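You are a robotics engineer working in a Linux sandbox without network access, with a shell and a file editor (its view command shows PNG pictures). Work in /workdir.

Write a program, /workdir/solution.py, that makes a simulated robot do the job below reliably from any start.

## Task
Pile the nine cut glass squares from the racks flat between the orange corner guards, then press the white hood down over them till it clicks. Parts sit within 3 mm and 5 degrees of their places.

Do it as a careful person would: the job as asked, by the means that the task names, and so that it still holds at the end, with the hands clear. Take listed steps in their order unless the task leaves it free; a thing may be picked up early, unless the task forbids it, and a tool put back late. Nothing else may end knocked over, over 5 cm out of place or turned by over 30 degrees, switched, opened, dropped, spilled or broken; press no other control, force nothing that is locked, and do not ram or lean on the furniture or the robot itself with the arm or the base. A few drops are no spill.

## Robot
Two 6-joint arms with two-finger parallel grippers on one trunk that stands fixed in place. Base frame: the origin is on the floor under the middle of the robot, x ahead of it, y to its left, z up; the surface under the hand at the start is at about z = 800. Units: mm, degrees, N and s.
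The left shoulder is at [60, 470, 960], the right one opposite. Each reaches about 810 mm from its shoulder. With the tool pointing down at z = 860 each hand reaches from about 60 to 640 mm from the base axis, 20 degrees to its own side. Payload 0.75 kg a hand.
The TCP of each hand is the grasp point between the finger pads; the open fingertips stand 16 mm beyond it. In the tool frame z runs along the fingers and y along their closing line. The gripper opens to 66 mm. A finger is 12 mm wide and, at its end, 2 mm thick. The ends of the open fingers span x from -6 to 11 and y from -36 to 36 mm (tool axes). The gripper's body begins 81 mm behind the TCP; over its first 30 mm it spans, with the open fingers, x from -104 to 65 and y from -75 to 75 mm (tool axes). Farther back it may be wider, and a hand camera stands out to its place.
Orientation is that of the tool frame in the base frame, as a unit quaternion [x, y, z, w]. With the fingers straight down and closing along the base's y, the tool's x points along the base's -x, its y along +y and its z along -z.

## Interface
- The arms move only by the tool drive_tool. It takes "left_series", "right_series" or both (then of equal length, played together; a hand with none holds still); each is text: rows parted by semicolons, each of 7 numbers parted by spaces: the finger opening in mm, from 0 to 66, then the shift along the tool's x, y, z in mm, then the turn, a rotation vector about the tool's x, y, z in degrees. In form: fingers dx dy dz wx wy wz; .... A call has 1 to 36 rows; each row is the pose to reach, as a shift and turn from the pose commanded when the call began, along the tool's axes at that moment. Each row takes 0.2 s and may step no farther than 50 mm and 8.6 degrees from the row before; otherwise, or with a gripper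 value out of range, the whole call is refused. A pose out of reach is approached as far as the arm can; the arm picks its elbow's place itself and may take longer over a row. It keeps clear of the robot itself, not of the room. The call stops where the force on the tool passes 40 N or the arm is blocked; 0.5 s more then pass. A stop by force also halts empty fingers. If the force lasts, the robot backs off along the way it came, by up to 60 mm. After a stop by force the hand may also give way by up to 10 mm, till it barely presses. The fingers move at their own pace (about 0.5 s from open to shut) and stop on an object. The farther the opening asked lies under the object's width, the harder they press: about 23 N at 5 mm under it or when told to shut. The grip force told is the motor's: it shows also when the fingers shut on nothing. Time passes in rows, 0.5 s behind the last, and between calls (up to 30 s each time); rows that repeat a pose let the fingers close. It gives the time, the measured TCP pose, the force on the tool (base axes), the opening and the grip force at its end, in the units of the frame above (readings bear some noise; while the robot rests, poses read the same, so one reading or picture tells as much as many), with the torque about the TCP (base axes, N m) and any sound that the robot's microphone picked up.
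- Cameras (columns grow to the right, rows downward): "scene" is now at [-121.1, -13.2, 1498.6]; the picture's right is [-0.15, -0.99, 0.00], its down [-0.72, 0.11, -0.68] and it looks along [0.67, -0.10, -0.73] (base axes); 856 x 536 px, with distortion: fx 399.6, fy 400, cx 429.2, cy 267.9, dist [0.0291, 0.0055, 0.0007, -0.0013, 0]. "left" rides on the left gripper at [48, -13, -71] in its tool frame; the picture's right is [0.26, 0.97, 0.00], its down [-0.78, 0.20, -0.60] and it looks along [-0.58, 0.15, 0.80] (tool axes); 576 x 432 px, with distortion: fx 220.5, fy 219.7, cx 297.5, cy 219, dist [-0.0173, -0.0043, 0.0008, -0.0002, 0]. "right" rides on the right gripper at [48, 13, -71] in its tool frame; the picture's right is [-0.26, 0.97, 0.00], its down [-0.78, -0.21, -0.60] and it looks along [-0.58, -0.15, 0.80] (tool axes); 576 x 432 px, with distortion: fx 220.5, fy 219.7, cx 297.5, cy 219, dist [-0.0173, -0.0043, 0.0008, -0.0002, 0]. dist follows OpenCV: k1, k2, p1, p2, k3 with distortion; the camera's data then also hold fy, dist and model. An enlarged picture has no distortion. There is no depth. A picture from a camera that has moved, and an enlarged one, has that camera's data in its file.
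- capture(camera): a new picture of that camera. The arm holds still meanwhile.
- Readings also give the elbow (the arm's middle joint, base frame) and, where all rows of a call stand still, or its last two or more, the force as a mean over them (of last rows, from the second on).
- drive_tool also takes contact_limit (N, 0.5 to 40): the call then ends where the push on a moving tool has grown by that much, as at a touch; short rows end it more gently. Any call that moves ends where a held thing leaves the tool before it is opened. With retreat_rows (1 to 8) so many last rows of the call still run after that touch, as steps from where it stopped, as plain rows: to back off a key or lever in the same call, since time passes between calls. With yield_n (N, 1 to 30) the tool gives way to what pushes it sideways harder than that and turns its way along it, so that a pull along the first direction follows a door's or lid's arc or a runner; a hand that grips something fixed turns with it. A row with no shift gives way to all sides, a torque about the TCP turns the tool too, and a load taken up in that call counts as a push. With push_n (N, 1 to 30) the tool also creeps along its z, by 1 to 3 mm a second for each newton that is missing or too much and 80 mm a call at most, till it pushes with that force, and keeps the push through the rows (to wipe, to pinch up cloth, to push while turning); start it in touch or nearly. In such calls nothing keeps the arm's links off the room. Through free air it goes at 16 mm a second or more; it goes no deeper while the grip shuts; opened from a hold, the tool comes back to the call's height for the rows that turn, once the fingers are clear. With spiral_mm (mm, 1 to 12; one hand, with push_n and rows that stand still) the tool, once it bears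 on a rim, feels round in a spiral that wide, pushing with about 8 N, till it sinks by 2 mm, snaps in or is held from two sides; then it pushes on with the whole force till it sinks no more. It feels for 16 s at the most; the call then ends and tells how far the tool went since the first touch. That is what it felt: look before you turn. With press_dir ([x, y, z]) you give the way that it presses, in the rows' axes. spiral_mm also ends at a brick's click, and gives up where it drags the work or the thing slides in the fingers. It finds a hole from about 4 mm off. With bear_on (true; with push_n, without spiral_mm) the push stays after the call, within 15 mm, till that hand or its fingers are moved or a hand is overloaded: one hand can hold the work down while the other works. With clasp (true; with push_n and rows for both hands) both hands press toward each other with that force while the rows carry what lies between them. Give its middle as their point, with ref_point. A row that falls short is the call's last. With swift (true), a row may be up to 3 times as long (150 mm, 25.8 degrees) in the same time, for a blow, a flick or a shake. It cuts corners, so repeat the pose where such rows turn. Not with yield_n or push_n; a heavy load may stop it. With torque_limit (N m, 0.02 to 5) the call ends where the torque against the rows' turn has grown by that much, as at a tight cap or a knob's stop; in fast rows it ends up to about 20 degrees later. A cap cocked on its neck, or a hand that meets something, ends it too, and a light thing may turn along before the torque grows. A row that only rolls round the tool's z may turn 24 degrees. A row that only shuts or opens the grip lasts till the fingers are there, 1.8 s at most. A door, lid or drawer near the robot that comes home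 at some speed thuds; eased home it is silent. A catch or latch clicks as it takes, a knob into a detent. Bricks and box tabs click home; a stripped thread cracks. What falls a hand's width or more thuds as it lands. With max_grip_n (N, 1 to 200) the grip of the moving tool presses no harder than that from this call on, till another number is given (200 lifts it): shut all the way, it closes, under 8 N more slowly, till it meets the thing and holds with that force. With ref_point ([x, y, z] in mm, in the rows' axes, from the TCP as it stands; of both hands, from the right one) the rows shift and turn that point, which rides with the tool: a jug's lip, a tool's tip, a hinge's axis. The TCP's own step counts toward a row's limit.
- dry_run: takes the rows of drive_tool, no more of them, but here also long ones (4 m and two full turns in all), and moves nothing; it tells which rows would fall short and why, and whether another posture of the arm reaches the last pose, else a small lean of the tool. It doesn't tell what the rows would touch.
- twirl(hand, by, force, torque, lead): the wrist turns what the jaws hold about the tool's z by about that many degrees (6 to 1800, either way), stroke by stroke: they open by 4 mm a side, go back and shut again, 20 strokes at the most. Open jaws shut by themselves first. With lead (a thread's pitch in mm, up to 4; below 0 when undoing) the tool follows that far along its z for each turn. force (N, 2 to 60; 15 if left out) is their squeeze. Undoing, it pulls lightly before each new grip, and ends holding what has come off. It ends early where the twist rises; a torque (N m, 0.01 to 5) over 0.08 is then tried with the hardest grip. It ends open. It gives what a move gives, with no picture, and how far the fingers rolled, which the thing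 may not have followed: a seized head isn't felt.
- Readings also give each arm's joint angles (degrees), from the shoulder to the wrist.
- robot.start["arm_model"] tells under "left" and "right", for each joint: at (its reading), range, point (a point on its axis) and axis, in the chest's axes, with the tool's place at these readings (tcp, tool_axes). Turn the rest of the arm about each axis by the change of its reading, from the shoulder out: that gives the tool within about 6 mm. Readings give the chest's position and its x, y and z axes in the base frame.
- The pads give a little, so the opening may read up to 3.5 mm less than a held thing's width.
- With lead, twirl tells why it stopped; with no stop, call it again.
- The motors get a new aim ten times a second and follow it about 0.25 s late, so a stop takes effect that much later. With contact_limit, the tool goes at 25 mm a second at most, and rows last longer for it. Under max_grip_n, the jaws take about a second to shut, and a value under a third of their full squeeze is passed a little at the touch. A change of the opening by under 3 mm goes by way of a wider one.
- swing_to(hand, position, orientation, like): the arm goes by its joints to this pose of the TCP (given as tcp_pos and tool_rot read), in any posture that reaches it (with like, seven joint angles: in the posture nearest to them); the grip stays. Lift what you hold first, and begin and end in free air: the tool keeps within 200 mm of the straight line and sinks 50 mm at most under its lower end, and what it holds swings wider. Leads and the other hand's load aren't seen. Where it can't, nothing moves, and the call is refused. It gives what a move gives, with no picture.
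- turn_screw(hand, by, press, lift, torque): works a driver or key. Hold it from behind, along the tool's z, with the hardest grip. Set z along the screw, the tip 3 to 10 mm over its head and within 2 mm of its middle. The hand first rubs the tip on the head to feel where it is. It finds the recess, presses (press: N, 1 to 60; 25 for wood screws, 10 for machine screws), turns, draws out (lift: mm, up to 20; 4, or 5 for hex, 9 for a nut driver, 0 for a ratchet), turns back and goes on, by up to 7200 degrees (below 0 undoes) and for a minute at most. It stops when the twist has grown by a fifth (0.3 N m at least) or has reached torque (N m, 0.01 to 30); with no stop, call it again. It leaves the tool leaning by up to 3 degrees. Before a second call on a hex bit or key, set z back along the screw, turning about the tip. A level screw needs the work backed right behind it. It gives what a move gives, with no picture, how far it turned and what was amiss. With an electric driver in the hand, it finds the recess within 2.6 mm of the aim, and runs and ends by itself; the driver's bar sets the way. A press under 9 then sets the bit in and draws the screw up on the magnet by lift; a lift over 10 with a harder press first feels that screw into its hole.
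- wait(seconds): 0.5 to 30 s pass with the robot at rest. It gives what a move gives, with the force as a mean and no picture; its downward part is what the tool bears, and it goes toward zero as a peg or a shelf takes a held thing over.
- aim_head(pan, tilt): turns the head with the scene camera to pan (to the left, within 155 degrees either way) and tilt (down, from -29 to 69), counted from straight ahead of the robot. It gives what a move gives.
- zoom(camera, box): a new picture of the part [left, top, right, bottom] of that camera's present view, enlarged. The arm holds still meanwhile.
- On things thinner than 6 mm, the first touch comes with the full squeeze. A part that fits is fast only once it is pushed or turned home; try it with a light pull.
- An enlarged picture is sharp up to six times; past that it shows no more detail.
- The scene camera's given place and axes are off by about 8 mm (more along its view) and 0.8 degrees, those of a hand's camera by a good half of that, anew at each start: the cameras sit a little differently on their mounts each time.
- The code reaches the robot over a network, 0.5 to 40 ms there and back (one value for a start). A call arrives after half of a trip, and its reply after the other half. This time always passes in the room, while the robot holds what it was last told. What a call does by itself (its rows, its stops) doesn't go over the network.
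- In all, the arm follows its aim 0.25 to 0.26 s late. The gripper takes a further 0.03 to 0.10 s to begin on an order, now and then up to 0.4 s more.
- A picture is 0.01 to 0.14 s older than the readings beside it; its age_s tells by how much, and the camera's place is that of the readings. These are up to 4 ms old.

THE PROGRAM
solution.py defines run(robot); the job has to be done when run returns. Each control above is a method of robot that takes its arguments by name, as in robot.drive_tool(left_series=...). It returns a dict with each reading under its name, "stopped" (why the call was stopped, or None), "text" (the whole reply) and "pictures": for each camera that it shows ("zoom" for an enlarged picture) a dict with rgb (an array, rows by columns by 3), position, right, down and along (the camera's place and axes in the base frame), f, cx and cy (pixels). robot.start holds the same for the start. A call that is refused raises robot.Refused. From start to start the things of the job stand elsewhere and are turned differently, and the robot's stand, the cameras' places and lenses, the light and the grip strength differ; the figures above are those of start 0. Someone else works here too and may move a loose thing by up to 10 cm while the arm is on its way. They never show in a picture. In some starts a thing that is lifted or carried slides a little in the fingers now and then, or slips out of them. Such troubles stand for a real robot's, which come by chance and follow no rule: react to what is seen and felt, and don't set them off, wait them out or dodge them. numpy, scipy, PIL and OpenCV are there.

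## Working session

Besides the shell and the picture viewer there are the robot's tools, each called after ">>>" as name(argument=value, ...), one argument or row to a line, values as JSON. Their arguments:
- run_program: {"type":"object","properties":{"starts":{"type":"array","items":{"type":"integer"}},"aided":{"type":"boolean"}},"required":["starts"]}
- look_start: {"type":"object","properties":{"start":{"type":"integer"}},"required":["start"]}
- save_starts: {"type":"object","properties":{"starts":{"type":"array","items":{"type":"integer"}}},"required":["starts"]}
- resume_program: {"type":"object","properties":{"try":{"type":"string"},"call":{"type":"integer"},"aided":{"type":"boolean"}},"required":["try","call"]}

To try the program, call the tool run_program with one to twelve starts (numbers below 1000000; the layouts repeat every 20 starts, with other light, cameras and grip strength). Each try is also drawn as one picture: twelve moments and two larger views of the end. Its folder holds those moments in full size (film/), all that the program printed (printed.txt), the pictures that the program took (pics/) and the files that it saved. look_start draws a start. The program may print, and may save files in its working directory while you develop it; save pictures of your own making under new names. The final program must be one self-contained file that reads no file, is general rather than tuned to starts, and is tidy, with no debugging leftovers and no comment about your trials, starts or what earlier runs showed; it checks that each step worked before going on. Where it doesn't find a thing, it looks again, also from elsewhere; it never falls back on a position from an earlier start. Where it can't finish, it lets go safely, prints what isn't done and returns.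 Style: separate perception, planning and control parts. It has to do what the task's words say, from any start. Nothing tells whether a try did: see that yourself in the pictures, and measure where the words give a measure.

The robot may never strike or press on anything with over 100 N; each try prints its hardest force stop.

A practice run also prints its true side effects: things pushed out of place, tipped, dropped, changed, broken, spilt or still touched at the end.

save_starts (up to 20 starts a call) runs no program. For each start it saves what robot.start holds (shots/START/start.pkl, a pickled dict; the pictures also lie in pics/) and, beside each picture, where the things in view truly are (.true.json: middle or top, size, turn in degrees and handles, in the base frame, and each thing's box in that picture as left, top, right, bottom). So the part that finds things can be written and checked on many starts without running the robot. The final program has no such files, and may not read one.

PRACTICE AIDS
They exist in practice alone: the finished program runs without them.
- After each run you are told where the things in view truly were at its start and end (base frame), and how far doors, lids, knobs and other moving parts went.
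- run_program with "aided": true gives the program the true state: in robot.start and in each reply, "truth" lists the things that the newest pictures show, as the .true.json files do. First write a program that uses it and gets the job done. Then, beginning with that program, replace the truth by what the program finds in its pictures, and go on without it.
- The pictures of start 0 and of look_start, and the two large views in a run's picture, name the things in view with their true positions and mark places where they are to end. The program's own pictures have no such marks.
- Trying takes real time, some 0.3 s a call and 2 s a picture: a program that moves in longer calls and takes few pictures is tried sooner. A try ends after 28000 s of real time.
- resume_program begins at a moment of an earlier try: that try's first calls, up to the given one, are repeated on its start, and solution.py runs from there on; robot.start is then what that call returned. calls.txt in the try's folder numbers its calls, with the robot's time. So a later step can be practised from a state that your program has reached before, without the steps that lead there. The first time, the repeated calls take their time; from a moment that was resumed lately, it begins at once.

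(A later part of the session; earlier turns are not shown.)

```bash
cd /workdir; cat src/b_perception.py
```

```text
# =============================================================================
# Perception
# =============================================================================

# How the inside of an edge differs from its outside.
ORANGE, GREEN, PALE, ANY = range(4)

Part = namedtuple("Part", "solid cue creases keep", defaults=(False, None))
Model = namedtuple("Model", "parts opaque pivot may_lean", defaults=((), None, False))
Edges = namedtuple("Edges", "point along outward cue part")


class Fit(namedtuple("Fit", "pose step doubt found sought")):
    """A model's pose in the camera's frame; found and sought count the edge points of each part."""

    @property
    def support(self):
        return self.found.sum() / max(self.sought.sum(), 1)

    @property
    def clear(self):
        """Whether the picture shows the thing beyond doubt."""
        return self.found.sum() >= 0.54 * self.sought.sum() + 10

    @property
    def contrary(self):
        """Whether the thing's place is in view and the thing is not there."""
        return self.support < 0.35 and self.sought.sum() >= 20


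def tones(rgb):
    """Layers of redness, lightness and orange; the last makes up for glare, which bleaches orange."""
    red, green, blue = cv2.split(cv2.GaussianBlur(rgb, (0, 0), 0.6))
    ramp = lambda value, low, high: np.clip((value - low) / (high - low), 0, 1)
    glare = ramp(red, 230, 250) * ramp(green, 130, 230) * ramp(red - blue, 30, 70)
    return np.dstack([(red - green) / (red + green + 16),
                      0.4 * np.log(cv2.GaussianBlur(rgb.min(axis=2), (0, 0), 0.6) + 25),
                      1.5 * (red - green) / (np.maximum(red - blue, 0) + 200) + 0.3 * glare])


class Picture:
    """A camera's picture with its lens, and a mask of what is in the way."""

    def __init__(self, shot):
        self.rgb = np.asarray(shot["rgb"], np.float32)
        self.size = np.array(self.rgb.shape[1::-1])
        self.focal = np.array([shot["f"], shot.get("fy", shot["f"])], float)
        self.centre = np.array([shot["cx"], shot["cy"]], float)
        self.dist = np.array(shot.get("dist", np.zeros(5)), float)
        axes = np.column_stack([shot["right"], shot["down"], shot["along"]])
        self.pose = pose(Rotation.from_matrix(axes).as_matrix(), shot["position"])
        self.clear = np.ones(self.rgb.shape[:2], np.uint8)
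        self.tone = tones(self.rgb)
        self._slopes = {}

    def project(self, points):
        """Pixels of points given in the camera's frame."""
        depth = np.maximum(points[..., 2], 5.0)
        x, y = points[..., 0] / depth, points[..., 1] / depth
        if self.dist.any():
            k1, k2, p1, p2, k3 = self.dist
            r2 = np.minimum(x * x + y * y, 4.0)
            radial = 1 + r2 * (k1 + r2 * (k2 + r2 * k3))
            x, y = (x * radial + 2 * p1 * x * y + p2 * (r2 + 2 * x * x),
                    y * radial + p1 * (r2 + 2 * y * y) + 2 * p2 * x * y)
        return np.stack([x, y], axis=-1) * self.focal + self.centre

    def cover(self, solids, placed, margin=3):
        """Mask out these bodies; placed is their pose in the camera's frame."""
        for solid in solids:
            ends = apply(placed, solid.corners[solid.edges[:, :2]])
            points = np.linspace(ends[:, 0], ends[:, 1], 8).reshape(-1, 3)
            points = points[points[:, 2] > 6]
            if len(points) > 2:
                outline = cv2.convexHull(np.clip(self.project(points), -2e4, 2e4).astype(np.int32))
                cv2.fillConvexPoly(self.clear, outline, 0)
                cv2.polylines(self.clear, [outline], True, 0, 2 * margin)
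        self._slopes.clear()

    def lookup(self, layer, pixels):
        """A layer's values at these pixels, and zero outside the picture."""
        x, y = np.rint(pixels[..., 0]).astype(int), np.rint(pixels[..., 1]).astype(int)
        inside = (x > 1) & (x < self.size[0] - 2) & (y > 1) & (y < self.size[1] - 2)
        values = layer[np.where(inside, y, 0), np.where(inside, x, 0)]
        return values * (inside if values.ndim == inside.ndim else inside[..., None])

    def slopes(self, blur):
        """The steps in each tone along x and y, at this blur."""
        if blur not in self._slopes:
            tone = cv2.GaussianBlur(self.tone, (0, 0), blur)
            steps = np.dstack([np.gradient(tone, axis=1), np.gradient(tone, axis=0)])
            self._slopes[blur] = steps * (2.5 * blur * self.clear[..., None]).astype(np.float32)
        return self._slopes[blur]


def edge_strength(steps, cue):
    """How well outward steps in the tones agree with each edge's cue."""
    red, light, orange = np.moveaxis(steps, -1, 0)
    return np.select([cue == ORANGE, cue == GREEN, cue == PALE], [-orange, red, -red], np.hypot(red, light))


def model_edges(model, picture, placed, spacing):
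    """Points on the model's edges that show when it has this pose in the camera's frame."""
    eye = inverse(placed)[:3, 3]
    pixel = lambda points: np.linalg.norm(points - eye, axis=-1) / picture.focal[0]
    found = []
    for index, part in enumerate(model.parts):
        ends = part.solid.seen_edges(eye, part.creases)
        seen = picture.project(apply(placed, ends))
        length = np.minimum(np.linalg.norm(seen[:, 1] - seen[:, 0], axis=1), 900)
        count = np.where(length > 3.5, np.maximum((length - 3) // spacing, 1), 0).astype(int)
        which = np.repeat(np.arange(len(ends)), count)
        share = (np.arange(count.sum()) - np.repeat(np.cumsum(count) - count, count) + 1) / (count[which] + 1)
        a, b = ends[which, 0], ends[which, 1]
        weight = share * pixel(a) / (share * pixel(a) + (1 - share) * pixel(b))
        point = a + (b - a) * weight[:, None]
        outward = unit(np.cross(b - a, point - eye))
        outward *= np.sign(np.sum(outward * (point - part.solid.corners.mean(axis=0)), axis=1))[:, None]
        keep = np.ones(len(point), bool) if part.keep is None else part.keep(point)
        found.append([v[keep] for v in (point, unit(b - a), outward, np.full(len(point), part.cue),
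                                        np.full(len(point), index))])
    edges = Edges(*map(np.concatenate, zip(*found)))
    beside = edges.point + edges.outward * (2.0 * pixel(edges.point))[:, None]
    keep = np.ones(len(beside), bool)
    for part in model.parts:
        if part.cue in (ORANGE, GREEN):
            keep &= ~((edges.cue == part.cue) & part.solid.meets(eye, beside, 9.0))
    for solid in model.opaque:
        keep &= ~solid.meets(eye, edges.point, 0.999)
    return Edges(*(values[keep] for values in edges))


def edge_pixels(edges, picture, placed):
    """Where the edges lie in the picture, and their outward normals there."""
    at, ahead, out = (picture.project(apply(placed, edges.point + 0.1 * way))
                      for way in (0, edges.along, edges.outward))
    normal = unit(ahead - at)[:, ::-1] * (1, -1)
    return at, normal * np.sign(np.sum(normal * (out - at), axis=1))[:, None]


def measure_edges(picture, at, normal, cue, reach):
    """For each edge point, the way along its normal to the likeliest edge, and that edge's strength."""
    way = np.arange(-reach - 1.5, reach + 1.6, 0.5)
    profile = 0
    for aside in (-1, 0, 1):
        grid = (at + aside * normal[:, ::-1] * (1, -1))[:, None] + normal[:, None] * way[:, None]
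        profile = profile + cv2.remap(picture.tone, grid.astype(np.float32), None, cv2.INTER_LINEAR,
                                      borderMode=cv2.BORDER_REPLICATE) / 3
    strength = edge_strength(profile[:, 4:] - profile[:, :-4], cue[:, None])
    before, middle, after, way = strength[:, :-2], strength[:, 1:-1], strength[:, 2:], way[3:-3]
    peaks = np.where((middle >= before) & (middle > after), np.maximum(middle, 0), 0)
    best = np.argmax(np.sqrt(peaks) / (1 + (way / reach) ** 2), axis=1)
    before, middle, after, peak = (v[np.arange(len(at)), best] for v in (before, middle, after, peaks))
    nudge = np.clip(0.5 * (before - after) / np.minimum(before - 2 * middle + after, -1e-6), -0.5, 0.5)
    return way[best] + 0.5 * nudge, peak


class Search:
    """Finds a model in a picture, near the pose in the camera's frame at which it is expected.

    The model is moved by a step of six numbers about its middle; doubt is the covariance of that step.
    """

    FAINT, PIXEL_NOISE, MODEL_ERROR = 0.025, 2.0, 0.7

    def __init__(self, picture, model, expected, doubt):
        self.picture, self.model = picture, model
        self.outer, self.inner = expected @ middle_of(model), inverse(middle_of(model))
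        self.doubt, self.prior = doubt, np.linalg.inv(doubt)

    def placed(self, step):
        return self.outer @ from_step(step) @ self.inner

    def surprise(self, steps):
        return np.sum(steps @ self.prior * steps, axis=-1)

    def sample(self):
        """A few of the model's edge points, and their normals in the picture."""
        edges = model_edges(self.model, self.picture, self.placed(np.zeros(6)), 4)
        at, normal = edge_pixels(edges, self.picture, self.placed(np.zeros(6)))
        near = np.flatnonzero(np.all((at > -60) & (at < self.picture.size + 60), axis=1))
        chosen = near[np.linspace(0, len(near) - 1, min(len(near), 140)).astype(int)]
        return Edges(*(values[chosen] for values in edges)), normal[chosen]

    def rate(self, steps, edges, normal, blur):
        """The mean edge strength under the model for many steps at once."""
        turns = Rotation.from_rotvec(steps[:, 3:], degrees=True).as_matrix()
        points = apply(self.inner, edges.point) @ turns.transpose(0, 2, 1) + steps[:, None, :3]
        slopes = self.picture.lookup(self.picture.slopes(blur), self.picture.project(apply(self.outer, points)))
        outward = slopes[..., :3] * normal[:, :1] + slopes[..., 3:] * normal[:, 1:]
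        strength = np.maximum(edge_strength(outward, edges.cue), 0)
        return np.mean(strength / (strength + 0.12), axis=1) * (1 - 0.003 * self.surprise(steps))

    def candidates(self, count):
        """Likely steps, by a random search from coarse to fine."""
        edges, normal = self.sample()
        if len(normal) < 8:
            return []
        random = np.random.default_rng(0)
        draw = lambda *shape: random.normal(size=(*shape, 6)) @ np.linalg.cholesky(self.doubt).T
        steps = 1.3 * draw(1500 * count)
        steps = steps[np.argsort(-self.rate(steps, edges, normal, 4.0))[:4 * count]]
        for blur, scale in ((4.0, 0.4), (2.5, 0.25), (2.5, 0.15), (1.5, 0.08)):
            trials = steps[:, None] + scale * draw(len(steps), 80)
            trials[:, 0] = steps
            rating = self.rate(trials.reshape(-1, 6), edges, normal, blur).reshape(len(steps), -1)
            steps = trials[np.arange(len(steps)), rating.argmax(axis=1)]
        return steps[np.argsort(-rating.max(axis=1))[:count]]

    def refine(self, step, reaches=(8, 6, 4, 3, 3)):
        """Robust least squares on the edges near the model's."""
        picture, parts = self.picture, len(self.model.parts)
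        for reach in reaches:
            edges = model_edges(self.model, picture, self.placed(step), 4)
            at, normal = edge_pixels(edges, picture, self.placed(step))
            shown = picture.lookup(picture.clear, at) > 0
            if shown.sum() < 8:
                return Fit(self.placed(step), step, self.doubt, np.zeros(parts, int), np.zeros(parts, int))
            edges, at, normal = Edges(*(values[shown] for values in edges)), at[shown], normal[shown]
            offset, strength = measure_edges(picture, at, normal, edges.cue, reach)
            moves = np.column_stack([
                np.sum((picture.project(apply(self.placed(step + 0.01 * axis), edges.point)) - at) * normal, axis=1)
                for axis in np.eye(6)]) / 0.01
            trust = np.where(strength > self.FAINT, strength / (strength + 0.06), 0) / self.PIXEL_NOISE ** 2
            change = np.zeros(6)
            near = np.clip(self.MODEL_ERROR * picture.focal[0] / apply(self.placed(step), edges.point)[:, 2].mean(), 1.2, 2.0)
            for scale in np.linspace(reach, max(reach / 4, near), 6):
                weight = trust / (1 + ((offset - moves @ change) / scale) ** 2) ** 2
                normal_matrix = moves.T @ (moves * weight[:, None]) + self.prior
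                change = np.linalg.solve(normal_matrix, moves.T @ (weight * offset) - self.prior @ step)
            step = step + change
        agree = (trust > 0) & (np.abs(offset - moves @ change) < near)
        self.last = edges, at, normal, offset, agree, weight
        return Fit(self.placed(step), step, np.linalg.inv(normal_matrix),
                   np.bincount(edges.part[agree], minlength=parts), np.bincount(edges.part, minlength=parts))

    def best(self, tries):
        fits = [self.refine(step) for step in [np.zeros(6), *(self.candidates(tries) if tries else [])]]
        return max(fits, key=lambda fit: fit.found.sum() * fit.support - self.surprise(fit.step))


def middle_of(model):
    """The point about which a model is turned: its pivot if it has one."""
    middles = [part.solid.corners.mean(axis=0) for part in model.parts]
    return shift(*(np.mean(middles, axis=0) if model.pivot is None else model.pivot))


def tries_for(doubt):
    """The wider the doubt about a place, the more guesses are followed up."""
    return int(np.clip(np.sqrt(np.trace(doubt[:3, :3])) / 3, 1, 8))


def spread(*deviations):
    """The covariance of independent errors."""
    return np.diag(np.square(np.hstack(deviations), dtype=float))


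def adrift(far, angle, may_lean=False):
    """The doubt about a thing that may have shifted and turned on the board, and perhaps leans over its edge."""
    return spread(far, far, [3.0 if may_lean else 0.01] * 3, angle)


# ---- Models of the things ----------------------------------------------------

def guard_legs():
    section = [(GUARD_INNER, GUARD_FOOT), (GUARD_OUTER, GUARD_FOOT), (GUARD_OUTER, GUARD_TOP),
               (GUARD_OUTER - 0.8, GUARD_TOP), (GUARD_INNER, GUARD_TOP - 6.5)]
    return [Solid(apply(turn("z", angle), [(x, side * y, z) for x, z in section for y in (GUARD_END, x)]))
            for angle in (0, 90, 180, 270) for side in (1, -1)]


def pile_top(count):
    return PAD_TOP + PANE_THICK * count


def base_model(count):
    """The guards, with so many panes between them."""
    pile = box(both(GUARD_INNER - 0.7), both(GUARD_INNER - 0.7), (0, pile_top(count)))
    return Model([Part(leg, ORANGE) for leg in guard_legs()], [pile])


def pile_model(count, eye):
    """The top of so many panes in the base's frame: its far edges, and the near ones above the green edge faces."""
    half = PANE_SIDE / 2
    face = lambda sunk: box(both(half), both(half), pile_top(count) - sunk + np.array(both(0.01)))
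    facing = lambda p: np.sum(np.trunc(p / (half - 0.01))[:, :2] * unit(eye - p)[:, :2], axis=1)
    return Model([Part(face(ARRIS / 2), GREEN, False, lambda p: facing(p) < -0.1),
                  Part(face(2 * ARRIS), PALE, False, lambda p: facing(p) > 0.3)], guard_legs())


def finger_wedge(side, opening):
    return Solid([(x, side * (opening / 2 + y), z) for z, xs, ys in FINGER_WEDGE for x in xs for y in ys])


def finger_bodies(side, opening):
    """One whole finger with its slide, as convex pieces in the tool's frame."""
    return [Solid([(x, side * (opening / 2 + y), z) for z, xs, ys in sections for x in xs for y in ys])
            for sections in (FINGER_WEDGE, FINGER_ROOT)]


def finger_model(opening):
    return Model([Part(finger_wedge(side, opening), ANY, True, lambda p: p[:, 2] > -24) for side in (-1, 1)])


def pane_body():
    half = np.array([PANE_SIDE, PANE_THICK, PANE_SIDE]) / 2
    return Solid([sign * (half - ARRIS * (1 - face)) + (0, 0, PANE_SIDE / 2)
                  for sign in itertools.product((-1, 1), repeat=3) for face in np.eye(3)])


def pane_strip(placed):
    """A pane's green upper edge face."""
    return box(both(PANE_SIDE / 2 - ARRIS / 2), both(PANE_THICK / 2 - ARRIS), (-0.01, 0)).moved(placed)


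def pane_in_slot(slot):
    return shift(*slot, PANE_TOP) @ turn("y", 90) @ FLAT


def pane_model(held, opening, showing=PANE_SIDE):
    """A pane that lies at about this pose between the fingers, and shows so far down from its upper edge."""
    fingers = [body.moved(inverse(held)) for side in (-1, 1) for body in finger_bodies(side, opening)]
    at_ends = lambda p: np.abs(p[:, 0]) > PANE_SIDE / 2 - ARRIS - 0.01
    in_view = lambda p: (at_ends(p) | (p[:, 2] > 1)) & (p[:, 2] < showing + 0.1)
    return Model([Part(pane_strip(np.eye(4)), GREEN, False, lambda p: ~at_ends(p)), Part(pane_body(), ANY, False, in_view)],
                 fingers, apply(inverse(held), (FINGER_MIDDLE, 0, FINGER_TIP / 2)))


def pane_rims(slots):
    """The upper edges and the ends of the panes in these slots, in the board's frame."""
    half, thick = PANE_SIDE / 2, both(PANE_THICK / 2)
    rims = [box(both(half), thick, (0, 1))] + [box((x - 0.5, x + 0.5), thick, (0, PANE_TOP - RACK_TOP)) for x in both(half)]
    return [rim.moved(pane_in_slot(slot)) for slot in slots for rim in rims]


def rack_model(slots):
    """The upper edges of the panes in these slots, in the board's frame."""
    return Model([Part(pane_strip(pane_in_slot(slot)), GREEN) for slot in slots])


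def hood_body():
    return box(both(HOOD_HALF), both(HOOD_HALF), (0, HOOD_TOP))


def hood_model():
    body = hood_body()
    knob = Solid([(KNOB_RADIUS * np.cos(a), KNOB_RADIUS * np.sin(a), z)
                  for a in np.arange(8) * np.pi / 4 for z in (HOOD_TOP, KNOB_TOP)])
    face = [(HOOD_HALF + d, y, z) for d in (0.01, 0.02) for y in both(HOOD_HALF - 1) for z in STRIPE]
    along = lambda p: np.abs(p[:, 2] - np.mean(STRIPE)) > 0.49 * (STRIPE[1] - STRIPE[0])
    stripes = [Part(Solid(apply(turn("z", angle), face)), ORANGE, False, along) for angle in (0, 90, 180, 270)]
    return Model([Part(body, ANY, True, lambda p: p[:, 2] > 1), *stripes], [body, knob], may_lean=True)


# The doubts about a load's pose: in a firm grip, after a slide straight down, and after any slide.
PANE_GRIP = spread(0.7, 0.2, 0.3, 1, 0.3, 0.4), spread(1.5, 0.2, 7, 1, 0.7, 0.4), spread(14, 0.2, 8, 1, 10, 0.4)
HOOD_GRIP = spread(2, 2, 2, 2, 2, 2), spread(4, 4, 7, 2, 2, 4), spread(9, 9, 6, 9, 9, 12)
KNOCK = spread(0, 0, 0.4, 0, 3, 0)      # what a knock on one corner adds to a pane's


# ---- Keeping track -----------------------------------------------------------

class Belief:
    """A Kalman filter over named groups of numbers: the robot's errors and the places of the things."""

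    def __init__(self):
        self.values, self.doubt, self.groups = np.zeros(0), np.zeros((0, 0)), {}

    def __getitem__(self, name):
        return self.values[self.groups[name]]

    def put(self, name, values, doubt):
        """Begin a group, or begin it anew."""
        if name not in self.groups:
            self.groups[name] = slice(len(self.values), len(self.values) + len(values))
            self.values, self.doubt = np.pad(self.values, (0, len(values))), np.pad(self.doubt, (0, len(values)))
        group = self.groups[name]
        self.doubt[group, :] = self.doubt[:, group] = 0
        self.values[group], self.doubt[group, group] = values, doubt

    def loosen(self, name, doubt):
        self.doubt[self.groups[name], self.groups[name]] += doubt

    def place(self, name):
        """The pose of a thing that stands on the board."""
        return shift(z=self["level"][0]) @ from_step(self[name])

    def observe(self, picture, model, expect, slop):
        """Fit a model where expect() puts it in the camera's frame, and learn from the fit if it is clear."""
        middle = middle_of(model)
        back, slopes = inverse(expect() @ middle), []
        for nudge in 0.01 * np.eye(len(self.values)):
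            self.values += nudge
            slopes.append(to_step(back @ expect() @ middle) / 0.01)
            self.values -= nudge
        slopes = np.transpose(slopes)
        doubt = slopes @ self.doubt @ slopes.T + slop
        fit = Search(picture, model, expect(), doubt).best(tries_for(doubt))
        if fit.clear:
            gain = self.doubt @ slopes.T @ np.linalg.inv(doubt)
            self.values += gain @ fit.step
            self.doubt -= gain @ (doubt - fit.doubt) @ gain.T
        return fit


class Camera:
    """Takes pictures, and finds things in them."""

    SLOP = spread(0.5, 0.5, 0.7, 0.25, 0.25, 0.2)

    def __init__(self, robot, belief, name, mount_doubt):
        self.robot, self.belief, self.name = robot, belief, name
        self.whole = Picture(robot.start["pictures"][name])
        belief.put((name, "mount"), np.zeros(6), mount_doubt)

    def pose(self, picture):
        """Where the camera truly was."""
        return picture.pose @ from_step(self.belief[self.name, "mount"])

    def capture(self):
        self.whole = Picture(self.robot.capture(camera=self.name)["pictures"][self.name])
        return self.whole

    def zoom(self, points, pad=0.08):
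        """An enlarged picture of these points; the camera must stand as for the last capture."""
        size = self.whole.size
        pixels = np.clip(self.whole.project(apply(inverse(self.pose(self.whole)), points)), 0, size)
        low, high = pixels.min(axis=0), pixels.max(axis=0)
        part = size * np.clip(np.max((high - low) / size) * (1 + 2 * pad), 1 / 6, 1)
        corner = np.clip((low + high - part) / 2, 0, size - part)
        window = [int(round(value)) for value in (*corner, *(corner + part))]
        return Picture(self.robot.zoom(camera=self.name, box=window)["pictures"]["zoom"])

    def sight(self, picture, name, model):
        """Find a thing near its believed place, and update the belief."""
        return self.belief.observe(picture, model, lambda: inverse(self.pose(picture)) @ self.belief.place(name), self.SLOP)

    def find(self, picture, model, expected, doubt, tries=3):
        """The fit of a model near a pose, with its pose in the robot's frame."""
        fit = Search(picture, model, inverse(self.pose(picture)) @ expected, doubt).best(tries)
        return fit._replace(pose=self.pose(picture) @ fit.pose)


class SceneCamera(Camera):
    def __init__(self, robot, belief):
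        super().__init__(robot, belief, "scene", spread(7, 7, 12, 0.8, 0.8, 0.8))

    def aim(self, pan, tilt):
        self.robot.aim_head(pan=pan, tilt=tilt)
        self.capture()

    def hide(self, picture, *groups):
        """Mask bodies; each group is some bodies and their pose in the robot's frame."""
        for solids, placed in groups:
            picture.cover(solids, inverse(self.pose(picture)) @ placed, 6)
        return picture

    def scan(self, picture, name, model, centre, xs, ys, yaws):
        """Seek a thing at any of these offsets and turns from a pose; tell whether it was found."""
        steps = np.array([(x, y, 0) for x in xs for y in ys], float)
        guesses = []
        for yaw in yaws:
            search = Search(picture, model, inverse(self.pose(picture)) @ centre @ turn("z", yaw), 1e12 * np.eye(6))
            rating = search.rate(np.pad(apply(turn("z", -yaw), steps), ((0, 0), (0, 3))), *search.sample(), 4.0)
            guesses += [(rating[k], *steps[k, :2], yaw) for k in np.argsort(-rating)[:20]]
        taken, fits, doubt = [], [], adrift(8, 3, model.may_lean) + spread(0, 0, 8, 1, 1, 0)
        for _, x, y, yaw in sorted(guesses, reverse=True):
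            if len(taken) < 8 and all(np.hypot(x - a, y - b) > 20 or abs(yaw - c) > 3 for a, b, c in taken):
                taken.append((x, y, yaw))
                fits.append(self.find(picture, model, centre @ shift(x, y) @ turn("z", yaw), doubt, 1))
        best = max(fits, key=lambda fit: fit.found.sum() * fit.support)
        return best.clear and self.adopt(picture, name, model, best).clear

    def adopt(self, picture, name, model, fit):
        """Believe a thing on the board's level, in the line of sight of this fit."""
        middle = middle_of(model)[:3, 3]
        eye, seen = self.pose(picture)[:3, 3], apply(fit.pose, middle)
        seen = eye + (seen - eye) * (self.belief["level"][0] + middle[2] - eye[2]) / (seen[2] - eye[2])
        spin = to_step(fit.pose)[3:] * (model.may_lean, model.may_lean, 1)
        x, y, _ = seen - apply(from_step((0, 0, 0, *spin)), middle)
        self.belief.put(name, (x, y, 0, *spin), adrift(20, 3, model.may_lean))
        return self.sight(picture, name, model)


class HandCamera(Camera):
    """A gripper's camera. Its true place on the gripper is found from how the fingers show in it."""

    def __init__(self, robot, belief, hand):
        super().__init__(robot, belief, hand, spread(4, 4, 5, 0.45, 0.45, 0.45))
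        self.kinematics = Kinematics(robot.start, hand)
        self.given = inverse(tool_reading(robot.start, hand)) @ self.whole.pose
        belief.put((hand, "joints"), np.zeros(6), spread(1.5, 1.2, 1.2, 3.0, 2.5, 2.5))

    @property
    def mount(self):
        return self.given @ from_step(self.belief[self.name, "mount"])

    def tool(self, picture):
        joints = self.kinematics.solve(picture.pose @ inverse(self.given))
        return self.kinematics.tool(joints + self.belief[self.name, "joints"])

    def pose(self, picture):
        return self.tool(picture) @ self.mount

    def calibrate(self, shots):
        """Learn the camera's place from pictures of the fingers, each with the jaws' opening. Tell whether they showed.

        One picture can be fitted in several ways; only the true place suits the others as well.
        """
        searches = [Search(picture, finger_model(opening), inverse(self.given), spread(5, 5, 5, 0.3, 0.3, 0.3))
                    for picture, opening in shots]
        grid = itertools.product(np.linspace(-12, 12, 7), np.linspace(-12, 12, 7), np.linspace(-12, 12, 5), [0], [0], [0])
        guesses = sorted((searches[0].refine(np.array(step)) for step in grid), key=lambda fit: -fit.support)
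        best = max(guesses[:40], key=lambda fit: sum(search.refine(fit.step, (3, 3)).support for search in searches))
        self.belief.put((self.name, "mount"), np.r_[inverse(best.pose @ self.given)[:3, 3], 0, 0, 0],
                        spread(1.5, 1.5, 1.5, 0.45, 0.45, 0.45))
        fits = [self.belief.observe(picture, finger_model(opening), lambda: inverse(self.mount),
                                    spread(0.3, 0.3, 0.4, 0.2, 0.2, 0.2)) for picture, opening in shots]
        return all(fit.clear for fit in fits)

    def hide(self, picture, opening, solids=()):
        """Mask the fingers, and these bodies in the tool's frame."""
        fingers = [body for side in (-1, 1) for body in finger_bodies(side, opening)]
        picture.cover(fingers + list(solids), inverse(self.mount))
        return picture

    def sight(self, picture, name, model):
        self.belief.loosen((self.name, "joints"), spread([0.04] * 6))
        return super().sight(picture, name, model)

    def find_held(self, picture, model, expected, doubt):
        """The fit of something between the fingers, with its pose in the tool's frame."""
        fit = Search(picture, model, inverse(self.mount) @ expected, doubt).best(tries_for(doubt))
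        return fit._replace(pose=self.mount @ fit.pose)

    def follow_load(self, picture, model, gripped, doubts):
        """The fit of a load near the pose it was gripped in, and whether it has slid."""
        firm, *slid = (self.find_held(picture, model, gripped, doubt) for doubt in doubts)
        fit = firm
        for other, margin in zip(slid, (0.0, 0.1)):
            if other.support >= fit.support + margin and np.greater(gap(other.pose, fit.pose), (3.5, 2.5)).any():
                fit = other
        return fit, fit is not firm


def outline(placed, half, top):
    """The corners of an upright square thing."""
    return apply(placed, box(both(half), both(half), (0, top)).corners)
```

```bash
cd /workdir; cat src/a_geometry.py; cat dev/wrap.py; cat dev/brief.py; cat dev/ed.py; cat dev/show.sh; ls runs | tail -20
```

```text
"""Pile nine glass squares between the corner guards and press the hood over them.

The file has four parts: shapes and dimensions, perception, planning, control.
Lengths are in mm and angles in degrees; a pose is a 4 x 4 matrix.
"""
import itertools
from collections import namedtuple

import cv2
import numpy as np
from scipy.spatial import ConvexHull
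from scipy.spatial.transform import Rotation

# =============================================================================
# Shapes and dimensions
# =============================================================================

UP = np.array([0.0, 0.0, 1.0])


def pose(rotation=None, position=(0, 0, 0)):
    matrix = np.eye(4)
    if rotation is not None:
        matrix[:3, :3] = rotation
    matrix[:3, 3] = position
    return matrix


def shift(x=0.0, y=0.0, z=0.0):
    return pose(position=(x, y, z))


def turn(axis, angle):
    """The pose (or poses) that turn by an angle about the axis 'x', 'y' or 'z'."""
    i, j = {"x": (1, 2), "y": (2, 0), "z": (0, 1)}[axis]
    c, s = np.cos(np.radians(angle)), np.sin(np.radians(angle))
    matrix = np.tile(np.eye(4), (*np.shape(angle), 1, 1))
    matrix[..., i, i], matrix[..., i, j], matrix[..., j, i], matrix[..., j, j] = c, -s, s, c
    return matrix


def inverse(matrix):
    rotation = matrix[:3, :3].T
    return pose(rotation, -rotation @ matrix[:3, 3])


def apply(matrix, points):
    return np.asarray(points, float) @ matrix[:3, :3].T + matrix[:3, 3]


def to_step(matrix):
    """A pose as six numbers: the shift and the rotation vector."""
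    return np.r_[matrix[:3, 3], Rotation.from_matrix(matrix[:3, :3]).as_rotvec(degrees=True)]


def from_step(step):
    step = np.asarray(step, float)
    return pose(Rotation.from_rotvec(step[3:], degrees=True).as_matrix(), step[:3])


def gap(a, b):
    """Distance and angle between two poses."""
    step = to_step(inverse(a) @ b)
    return np.linalg.norm(step[:3]), np.linalg.norm(step[3:])


def tool_reading(reply, hand):
    return pose(Rotation.from_quat(reply[hand + "_tool_rot"]).as_matrix(), reply[hand + "_tcp_pos"])


def unit(vectors):
    return vectors / (np.linalg.norm(vectors, axis=-1, keepdims=True) + 1e-12)


def line(start, end, count=12):
    """Poses on the straight way from one pose to another, without the first."""
    spin = Rotation.from_matrix(start[:3, :3].T @ end[:3, :3]).as_rotvec()
    return np.array([pose(start[:3, :3] @ Rotation.from_rotvec(share * spin).as_matrix(),
                          start[:3, 3] + share * (end[:3, 3] - start[:3, 3]))
                     for share in np.arange(1, count + 1) / count])


class Solid:
    """A convex body, given by its corners."""

    def __init__(self, corners):
        self.corners = np.asarray(corners, float)
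        hull = ConvexHull(self.corners)
        self.planes = hull.equations
        edges = [(*np.delete(hull.simplices[face], k), face, other)
                 for face, others in enumerate(hull.neighbors) for k, other in enumerate(others)
                 if face < other and self.planes[face, :3] @ self.planes[other, :3] < 0.999]
        self.edges = np.array(edges)

    def moved(self, placed):
        return Solid(apply(placed, self.corners))

    def seen_edges(self, eye, creases):
        """The end points of the outline as seen from the eye, with the creases within it if asked."""
        front = self.planes[:, :3] @ eye + self.planes[:, 3] > 0
        a, b = front[self.edges[:, 2]], front[self.edges[:, 3]]
        return self.corners[self.edges[(a | b) if creases else (a != b), :2]]

    def along_edges(self, spacing):
        """The corners, and points between them on every edge."""
        ends = self.corners[self.edges[:, :2]]
        return np.vstack([self.corners] + [np.linspace(a, b, int(np.linalg.norm(b - a) / spacing) + 2)[1:-1]
                                           for a, b in ends])

    def meets(self, eye, points, reach):
        """Whether the rays from the eye meet the body within reach times their way to the points."""
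        rate = (points - eye) @ self.planes[:, :3].T
        cross = -(self.planes[:, :3] @ eye + self.planes[:, 3]) / np.where(rate == 0, 1e-9, rate)
        enter = np.where(rate < 0, cross, 0).max(axis=1)
        leave = np.where(rate >= 0, cross, reach).min(axis=1)
        return enter < np.minimum(leave, reach)


def box(x, y, z):
    return Solid(list(itertools.product(x, y, z)))


def both(half):
    return -half, half


BOARD_Z = 809.0

# A pane's frame: origin in the middle of its upper edge face, x along that edge, z down the pane.
PANE_SIDE, PANE_THICK, PANE_COUNT = 109.0, 5.0, 9
ARRIS = 0.75                                        # the bevel round its green edge faces
LOWER_CORNERS = [(x, 0, PANE_SIDE) for x in both(PANE_SIDE / 2)]
FLAT = pose([[0, 0, 1], [1, 0, 0], [0, 1, 0]])      # a pane on its back, its upper edge toward -x

# The board's frame: origin in the middle of its top, x away from the robot, z up.
PANE_TOP, RACK_TOP = 117.0, 28.0
RACKS = {"left": [(x, 200.0) for x in (-90.0, -54.0, -18.0, 18.0, 54.0, 90.0)],
         "right": [(x, -200.0) for x in (-116.0, -80.0, -44.0)]}
ALL_SLOTS = RACKS["left"] + RACKS["right"]

# The base's frame: origin in the middle of its underside, z up.
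PLINTH_HALF, PLINTH_TOP = 71.0, 32.0
GUARD_FOOT, GUARD_TOP = 42.5, 98.0
GUARD_INNER, GUARD_OUTER, GUARD_END = 56.0, 60.0, 41.3
PAD_TOP = 45.0

# The hood's frame: origin in the middle of its rim, z up.
HOOD_HALF, HOOD_TOP, KNOB_TOP, KNOB_RADIUS = 63.5, 69.5, 91.5, 15.0
STRIPE = (22.0, 34.0)

# The tool's frame: origin at the TCP, z along the fingers, y along their closing line.
FINGER_TIP, FINGER_MIDDLE, WIDE_OPEN = 16.0, 2.0, 66.0
# Sections through a finger: z, the span in x, and the span outward from half the opening.
FINGER_WEDGE = ((FINGER_TIP, (-2.0, 7.9), (0.0, 1.4)), (-30.0, (-17.3, 17.3), (3.9, 20.6)))
FINGER_ROOT = ((-30.0, (-17.3, 19.0), (3.9, 21.0)), (-42.0, (-21.0, 27.0), (5.0, 25.0)),
               (-55.0, (-24.0, 29.0), (6.0, 27.0)), (-81.0, (-20.0, 22.0), (6.0, 28.0)))

GRIPPER_BODY = (((-22, 36), both(75), (-111, -81)), ((-104, -22), both(25), (-125, -81)),
                ((32, 65), both(30), (-100, -71)))


class Kinematics:
    """One arm's six joints: waist, shoulder, elbow, forearm roll, wrist pitch and wrist roll."""

    MOVING = [0, 1, 3, 4, 5, 6]

    def __init__(self, start, hand):
        model = start["arm_model"][hand]
        shoulder, elbow, wrist = np.array(model["point"], float)[[1, 3, 5]]
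        self.root = pose(np.transpose(start["chest axes"]), start["chest position"]) @ shift(*shoulder)
        self.sense = model["axis"][0][2]
        self.upper, self.fore = np.linalg.norm(elbow - shoulder), np.linalg.norm(wrist - elbow)
        self.hand = np.linalg.norm(model["tcp"] - wrist)
        self.crook = np.degrees(np.arccos((elbow - shoulder)[2] / self.upper)) - model["at"][1]
        self.limits = np.array(model["range"], float)[self.MOVING]

    def links(self, joints):
        """The poses of the forearm (at the wrist) and of the tool."""
        q = np.moveaxis(np.asarray(joints, float), -1, 0)
        forearm = (self.root @ turn("z", self.sense * q[0]) @ turn("y", q[1] + self.crook) @ shift(z=self.upper)
                   @ turn("y", q[2] - self.crook) @ shift(z=self.fore) @ turn("z", self.sense * q[3]))
        return forearm, forearm @ turn("y", q[4]) @ turn("z", self.sense * q[5]) @ shift(z=self.hand)

    def tool(self, joints):
        return self.links(joints)[1]

    def solve(self, tools):
        """The joints for these poses, with the elbow up and the wrist unflipped; NaN beyond reach."""
        local = inverse(self.root) @ np.asarray(tools) @ shift(z=-self.hand)
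        x, y, z = np.moveaxis(local[..., :3, 3], -1, 0)
        far = np.sqrt(x * x + y * y + z * z)
        with np.errstate(invalid="ignore"):
            lift = np.degrees(np.arccos((self.upper ** 2 + far ** 2 - self.fore ** 2) / (2 * self.upper * far)))
            bend = np.degrees(np.arccos((far ** 2 - self.upper ** 2 - self.fore ** 2) / (2 * self.upper * self.fore)))
        waist, lean = np.degrees(np.arctan2(y, x)), np.degrees(np.arctan2(np.hypot(x, y), z)) - lift
        wrist = turn("y", -lean - bend) @ turn("z", -waist) @ local
        roll, pitch, spin = np.degrees([np.arctan2(wrist[..., 1, 2], wrist[..., 0, 2]),
                                        np.arccos(np.clip(wrist[..., 2, 2], -1, 1)),
                                        np.arctan2(wrist[..., 2, 1], -wrist[..., 2, 0])])
        return np.stack([self.sense * waist, lean - self.crook, bend + self.crook,
                         self.sense * roll, pitch, self.sense * spin], axis=-1)

    def slack(self, joints):
        """How far these postures keep from the joints' limits, full stretch and a straight wrist."""
        joints = np.asarray(joints)
        to_limits = np.minimum(joints - self.limits[:, 0], self.limits[:, 1] - joints).min(axis=-1)
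        slack = np.minimum(to_limits, np.minimum(0.5 * (joints[..., 2] - self.crook - 10), joints[..., 4] - 12))
        return np.nan_to_num(slack, nan=-99.0)
import sys,time,pickle,traceback,functools,io; sys.path.insert(0,'/workdir'); sys.path.insert(0,'/workdir/dev')
import sol
from sol import *
from util import over,heading
LOG=open('log.txt','w'); N=[0]; FITS=[]
def log(*a): print(*a,file=LOG,flush=True)
def v(x,d=1): return '['+' '.join('%.*f'%(d,a) for a in x)+']'
def wrapped(owner,name,after,before=None):
    f=getattr(owner,name)
    @functools.wraps(f)
    def g(*a,**k):
        c=before(*a,**k) if before else None
        r=f(*a,**k); after(r,c,*a,**k); return r
    setattr(owner,name,g)
class Spy:
    def __init__(s,r): s._r=r; s.start=r.start; s.Refused=r.Refused; s.n=0; s.truth=r.start.get('truth'); s.time=0
    def __getattr__(s,name):
        f=getattr(s._r,name)
        def g(**k):
            s.n+=1; N[0]=s.n; r=f(**k); s.time=r.get('time',s.time)
            if r.get('truth') and r.get('pictures'): s.truth=r['truth']
            if r.get('stopped'): log(s.n,name,'STOP',r['stopped'])
            for key in r:
                if 'hear' in key: log(s.n,name,key,r[key])
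            return r
        return g
def kind(m): return {'finger':m.parts[0].cue==ANY and len(m.parts)==2,'hood':m.parts[0].cue!=GREEN and m.parts[0].solid.corners[:,0].max()>62,'base':m.parts[0].cue==ORANGE,'pane':m.parts[-1].cue==ANY,'pile':len(m.opaque)==8,'rack':True}
def after_best(fit,t,S,*a):
    if sys._getframe(3).f_code.co_name=='scan': return
    name=[k for k,x in kind(S.model).items() if x][0]
    log(N[0],name,v(fit.step),'sup %.2f/%d'%(fit.support,fit.sought.sum()),'z2 %.0f'%S.surprise(fit.step),'prior',v(np.sqrt(np.diag(S.doubt))),'%.1fs'%(time.time()-t))
    cv2.imwrite('o%03d_%s.jpg'%(N[0],name),over(S.picture,S.model,fit.pose))
    FITS.append(dict(n=N[0],name=name,given=S.picture.pose,f=S.picture.focal[0],pose=fit.pose,expected=S.placed(np.zeros(6)),doubt=S.doubt,clear=np.packbits(S.picture.clear),piled=JOB[0].room.piled,support=fit.support))
wrapped(Search,'best',after_best,lambda *a,**k:time.time())
wrapped(Job,'choose_pane',lambda r,t,*a,**k:log(N[0],'PICK',JOB[0].room.piled,r[0],tuple(r[1]),'%.1fs'%(time.time()-t)),lambda *a,**k:time.time())
wrapped(sol,'plan_lay',lambda r,t,*a,**k:log(N[0],'LAY',r))
wrapped(sol,'plan_hood',lambda r,t,*a,**k:log(N[0],'COVER',r))
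def said(*a): log(N[0],'SAID',*a); print(N[0],*a)
sol.print=said
def after_load(r,old,job,*a,**k):
    arm=job.arm; log(N[0],'held change',v(to_step(inverse(old)@arm.load.held)),'in base',v(apply(inverse(job.room.base@turn('z',getattr(job.cover or job.lay,'side',0)))@arm.pose@arm.load.held,[(-54.5,0,109),(54.5,0,109)] if not job.cover else [(0,0,0)]).ravel()))
def true_error(r,old,job,*a,**k):
    arm=job.arm; T=job.robot.truth or []; hood=job.room.hood_is=='carried'
    mid=apply(arm.pose@arm.load.held,(0,0,46) if hood else (0,0,54.5))
    b=[t for t in T if 'base' in t['name']]; c=[t for t in T if ('hood' if hood else 'cut glass') in t['name']]
    if b and c:
        c=min(c,key=lambda t:np.linalg.norm(t['centre']-mid)); side=turn('z',getattr(job.cover or job.lay,'side',0))
        yaw=b[0]['yaw']+90*round((heading(job.room.base)-b[0]['yaw'])/90)
        B=shift(*b[0]['centre'][:2],809)@turn('z',yaw)@side
        log(N[0],'TRUE-believed',v(apply(inverse(B),c['centre'])-apply(inverse(job.room.base@side),mid)),'base at',b[0]['centre'],b[0]['yaw'],'depth %.0f'%(0 if hood else grip_depth(arm.load.held)))
wrapped(Job,'check_load',true_error)
wrapped(Job,'reseat_pane',lambda *a:0,lambda *a:said('reseating'))
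wrapped(Job,'take_stock',lambda r,c,job:log(N[0],'stock',job.room.piled,job.room.slots))
wrapped(Job,'check_load',after_load,lambda job,*a,**k:job.arm.load.held)
wrapped(Arm,'settle',lambda r,n,arm,goal,points,tol,*a,**k:log(N[0],'settle',N[0]-n,'moves, miss %.1f'%r),lambda *a,**k:N[0])
wrapped(Arm,'through',lambda r,n,arm,tools,speed,free=True:free or log(N[0],'contact move, off',v(arm.pose[:3,3]-tools[-1][:3,3]),'%.1f deg'%gap(arm.pose,tools[-1])[1]))
wrapped(Arm,'grip',lambda r,n,arm,o:log(N[0],'grip',o,arm.opening))
MOVES=[]
def after_push(r,c,arm,rows,free):
    MOVES.append(dict(n=N[0],hand=arm.hand,start=c[0],lags=c[1],goal=rows[-1],end=arm.joints,offsets=arm.offsets.copy(),free=free,load=JOB[0].room.hood_is if arm.load else None,rows=rows,force=arm.reply[arm.hand+'_contact_force']))
wrapped(Arm,'push_through',after_push,lambda arm,*a:(arm.joints,arm.lags.copy()))
JOB=[None]; _init=Job.__init__
def init(s,robot): JOB[0]=s; _init(s,robot)
Job.__init__=init
class Saver(pickle.Pickler):
    def persistent_id(s,o):
        if isinstance(o,Spy): return 'robot'
        if isinstance(o,np.ndarray) and o.size>1e5: return 'big'
def snapshot(job,*a):
    with open('state_%03d_%s.pkl'%(N[0],job.step.__name__),'wb') as f: Saver(f).dump(job)
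for name in ('take_pane','lay_pane','check_pile','take_hood','set_hood','press_hood','check_hood'): wrapped(Job,name,lambda *a,**k:None,snapshot)
def restore(robot,run,n):
    import glob
    u=pickle.Unpickler(open(glob.glob('/workdir/runs/%s/state_%03d_*'%(run,n))[0],'rb')); u.persistent_load=lambda k:robot if k=='robot' else None
    JOB[0]=u.load(); robot.n=N[0]=n; return JOB[0]
def go(robot,fn=None):
    try: (fn or sol.run)(Spy(robot))
    except Exception as e: log(traceback.format_exc()[-900:]); print('crashed',repr(e))
    for k in JOB[0].belief.groups: log(k,v(JOB[0].belief[k]))
    pickle.dump(FITS,open('fits.pkl','wb')); pickle.dump(MOVES,open('moves.pkl','wb'))
import sys,re
for run in sys.argv[1:]:
    print('==',run); out=[]
    for l in open('/workdir/runs/%s/log.txt'%run):
        w=l.split()
        if len(w)<2 or not w[0].isdigit(): 
            continue
        num=lambda s:[float(x) for x in re.search(r'\[([^\]]*)\]',s).group(1).split()]
        if w[1]=='PICK': print(' '.join(out)); out=[w[0],'#'+w[2],w[3][0],re.sub(r'\.0|[() ]','',l[l.index('('):l.rindex(')')])]
        elif w[1]=='LAY': out.append('L'+','.join(re.findall(r'=(-?\d+)',l)))
        elif w[1]=='COVER': out.append('C'+','.join(re.findall(r'=(-?\d+)',l)))
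        elif w[1]=='contact': o=num(l); out.append('%.0f'%o[2] if max(abs(o[0]),abs(o[1]))<3 else '(%.0f,%.0f,%.0f)'%tuple(o))
        elif w[1]=='held':
            o=num(l)
            if max(map(abs,o[:3]))>3.5 or max(map(abs,o[3:]))>2.5: out.append('%s:HELD%s'%(w[0],[round(x) for x in o]))
        elif w[1]=='pile':
            o=num(l); out.append('pile(%.1f,%s)'%(o[2],re.search(r'sup (\S+)',l).group(1)))
        elif w[1] in('base','hood','rack','pane'):
            o=num(l); s=re.search(r'sup (\S+)/(\d+)',l)
            if float(s.group(1))<0.66 and int(s.group(2))>0: out.append('%s:%s?%s/%s'%(w[0],w[1],s.group(1),s.group(2)))
            elif w[1]=='base' and int(w[0])>30 and max(abs(o[0]),abs(o[1]))>2.5: out.append('%s:base%s'%(w[0],[round(x) for x in o[:2]]))
        elif w[1]=='SAID' or 'STOP' in l or 'heard' in l: out.append('<%s>'%l.strip()[:70].replace('SAID ',''))
    print(' '.join(out))
def edit(p,*pairs):
    s=open(p).read()
    for a,b in pairs:
        assert s.count(a)==1,(p,a,s.count(a)); s=s.replace(a,b)
    open(p,'w').write(s)
def between(p,a,b,new):
    s=open(p).read(); i=s.index(a); j=s.index(b,i); open(p,'w').write(s[:i]+new+s[j:])
A,B,C,D=('/workdir/src/'+n for n in('a_geometry.py','b_perception.py','c_planning.py','d_control.py'))
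#!/bin/bash
# show.sh run from to
awk -v a=$2 -v b=$3 '$1+0>=a && $1+0<=b && $1 ~ /^[0-9]+$/' /workdir/runs/$1/log.txt | grep -v -e ' grip 24' -e ' grip 66' | sed -e 's/prior.*//' -e 's/contact move, //' -e 's/held change/held/' | cut -c1-125
025_start27
026_start27
026_start39
026_start42
026_start43
026_start46
026_start48
026_start49
026_start50
026_start51
026_start54
026_start57
026_start58
029_start49
030_start46
031_start46
031_start49
031_start54
032_start49
032_start54
```

```bash
cd /workdir; python3 dev/brief.py 032_start49; dev/show.sh 032_start49 18 75
```

```text
== 032_start49

15 #0 l -90,200,0,0,0 L0,0,45 4 (-1,-5,7) 38:pane?0.28/242 38:pane?0.28/247 38:pane?0.56/150 <38 Setback: the load does not show between the fingers.> -1 L0,0,32 47:HELD[-2, 0, 8, 0, 1, 1] 5 (-5,-6,4) 56:pane?0.24/213 56:pane?0.25/211 56:pane?0.56/139 <56 Setback: the load does not show between the fingers.> 1 60:HELD[1, 0, 0, 1, 8, -1] -1 2 1 pile(-2.1,0.60/117) pile(-2.0,0.62/117) <78 Setback: the last pane does not lie flat.> pile(-2.2,0.61/117) pile(-2.2,0.62/117) <87 Setback: the last pane does not lie flat.> pile(-2.2,0.61/117) pile(-2.0,0.62/117) <96 Setback: the last pane does not lie flat.> pile(-2.0,0.62/117) pile(-2.2,0.61/117) <105 Setback: the last pane does not lie flat.> pile(-2.0,0.62/117) pile(-1.9,0.62/117) <114 Setback: the last pane does not lie flat.> <115 Not done: 0 of the 9 panes were seen to lie flat on the pile,>
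19 rack [1.0 0.2 1.8 -0.1 0.4 -0.0] sup 0.96/443 z2 3 
21 settle 1 moves, miss 0.6
22 settle 1 moves, miss 0.8
23 pane [-0.7 0.1 -2.0 -0.2 0.1 0.0] sup 0.98/198 z2 1 
24 grip 0 4.5
25 pane [0.1 -0.1 -0.0 0.7 0.0 0.2] sup 1.00/127 z2 1 
26 LAY Lay(side=0, flip=0, tilt=45)
28 pane [0.3 0.0 0.1 -0.0 -0.0 -0.1] sup 0.99/185 z2 0 
28 pane [0.8 0.1 1.0 0.0 -0.1 -0.1] sup 0.98/173 z2 1 
28 pane [1.2 0.2 1.2 0.1 0.0 -0.0] sup 0.98/170 z2 1 
28 TRUE-believed [-2.4 0.8 -2.9] base at [570.0, 162.0, 858.0] 26.0 depth 21
28 held [0.3 0.0 0.1 -0.0 -0.0 -0.1] in base [-8.1 -43.8 184.3 -7.9 65.2 184.1]
29 base [2.7 -3.0 1.3 -0.0 0.0 -0.1] sup 0.90/290 z2 2 
33 settle 3 moves, miss 1.1
34 pane [0.3 0.0 0.1 0.0 0.0 -0.1] sup 1.00/177 z2 0 
34 pane [0.6 0.2 1.0 0.1 0.0 -0.1] sup 1.00/169 z2 1 
34 pane [0.9 0.2 1.0 0.1 -0.3 -0.0] sup 1.00/167 z2 1 
34 TRUE-believed [1.4 -1.6 -2.1] base at [570.0, 162.0, 858.0] 26.0 depth 21
34 held [-0.0 0.0 -0.0 0.1 0.0 -0.0] in base [46.1 -47.5 107.3 46.4 61.5 107.6]
34 base [-0.1 0.2 0.2 -0.1 0.1 -0.0] sup 0.93/57 z2 0 
35 off [0.1 -1.7 4.5] 1.2 deg
37 off [-1.1 -5.2 6.8] 1.6 deg
38 pane [0.0 0.1 -0.0 -0.7 0.0 0.4] sup 0.28/242 z2 1 
38 pane [0.8 -0.0 -2.3 -0.7 0.2 0.3] sup 0.28/247 z2 2 
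38 pane [-35.1 -0.0 9.1 -1.0 28.0 0.1] sup 0.56/150 z2 17 
38 SAID Setback: the load does not show between the fingers.
39 off [-1.0 -0.6 -1.4] 0.6 deg
43 rack [-1.0 -1.7 0.9 -0.0 0.1 0.1] sup 0.79/595 z2 1 
44 base [0.4 -0.1 -0.4 0.1 0.1 0.0] sup 0.92/203 z2 0 
45 hood [-0.2 -0.1 0.2 -0.0 -0.0 -0.0] sup 0.93/336 z2 0 
45 LAY Lay(side=0, flip=0, tilt=32)
47 pane [0.1 -0.5 0.2 -0.1 0.0 0.2] sup 0.66/192 z2 6 
47 pane [-1.8 0.1 7.7 0.3 0.6 0.9] sup 0.93/163 z2 9 
47 pane [0.1 0.1 9.2 0.2 8.4 -0.1] sup 0.97/185 z2 3 
47 TRUE-believed [-0.5 7.6 -1.5] base at [575.0, 158.0, 858.0] 31.0 depth 13
47 held [-2.2 0.1 7.7 0.2 0.6 1.0] in base [-26.9 -45.5 172.0 -26.7 63.4 174.3]
48 base [1.0 -0.5 0.1 0.2 0.8 -0.1] sup 0.89/322 z2 4 
51 settle 2 moves, miss 1.1
52 pane [-0.2 -0.1 0.1 -0.0 0.0 0.2] sup 0.90/162 z2 1 
52 pane [-0.4 0.0 1.0 0.6 0.2 0.2] sup 0.81/154 z2 1 
52 pane [-0.6 0.0 1.5 -0.0 3.3 -0.2] sup 0.92/171 z2 0 
52 TRUE-believed [2.0 7.9 0.1] base at [575.0, 158.0, 858.0] 31.0 depth 13
52 held [-0.2 -0.1 0.1 -0.0 0.0 0.2] in base [47.9 -48.5 106.9 48.1 60.5 107.0]
52 base [0.0 -0.2 0.3 0.0 0.1 0.1] sup 0.75/92 z2 0 
53 off [0.3 0.0 4.6] 0.8 deg
55 off [-4.9 -6.5 3.8] 1.0 deg
56 pane [0.0 -0.0 0.0 -1.0 0.0 0.2] sup 0.24/213 z2 1 
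56 pane [1.0 0.0 4.0 -1.2 0.2 -0.1] sup 0.25/211 z2 2 
56 pane [-42.2 -0.0 4.1 -0.3 25.2 -0.0] sup 0.56/139 z2 16 
56 SAID Setback: the load does not show between the fingers.
57 off [0.3 0.3 1.0] 0.8 deg
60 pane [-0.0 0.1 -0.1 1.0 0.1 0.4] sup 0.71/149 z2 2 
60 pane [1.0 -0.2 -1.9 0.8 0.4 0.4] sup 0.78/156 z2 3 
60 pane [1.1 -0.2 -0.2 0.7 8.1 -0.4] sup 0.88/168 z2 3 
60 TRUE-believed [-1.2 -2.9 1.6] base at [574.0, 159.0, 858.0] 30.0 depth 14
60 held [0.6 0.0 0.4 0.8 8.1 -0.6] in base [-73.2 212.1 149.7 -15.2 303.0 165.3]
60 rack [-0.6 0.3 -1.4 0.1 0.3 -0.1] sup 0.83/234 z2 1 
62 pane [-0.0 0.1 -0.1 -1.2 0.0 -0.0] sup 0.97/184 z2 2 
62 pane [-0.0 -0.1 -0.9 -1.2 0.1 -0.1] sup 0.98/189 z2 2 
62 pane [0.0 -0.0 -0.6 -1.2 1.3 -0.3] sup 0.97/191 z2 2 
62 TRUE-believed [-2.4 -1.7 0.7] base at [574.0, 159.0, 858.0] 30.0 depth 14
62 held [-0.0 -0.0 -0.1 -1.2 0.0 -0.0] in base [-73.2 211.7 95.4 -15.7 303.0 111.3]
62 rack [0.0 2.2 -1.2 0.3 0.1 0.0] sup 0.81/355 z2 2 
64 settle 1 moves, miss 0.7
65 off [-0.5 -0.0 -1.2] 0.4 deg
66 off [0.4 0.4 2.3] 0.1 deg
68 off [0.0 -0.3 1.0] 0.4 deg
73 rack [-0.2 -0.4 0.4 -0.0 -0.0 0.1] sup 0.79/595 z2 0 
74 base [0.5 -0.2 -0.6 0.0 0.1 -0.1] sup 0.87/203 z2 0 
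75 hood [-0.3 -0.1 0.3 -0.0 -0.0 -0.0] sup 0.96/336 z2 0 
```

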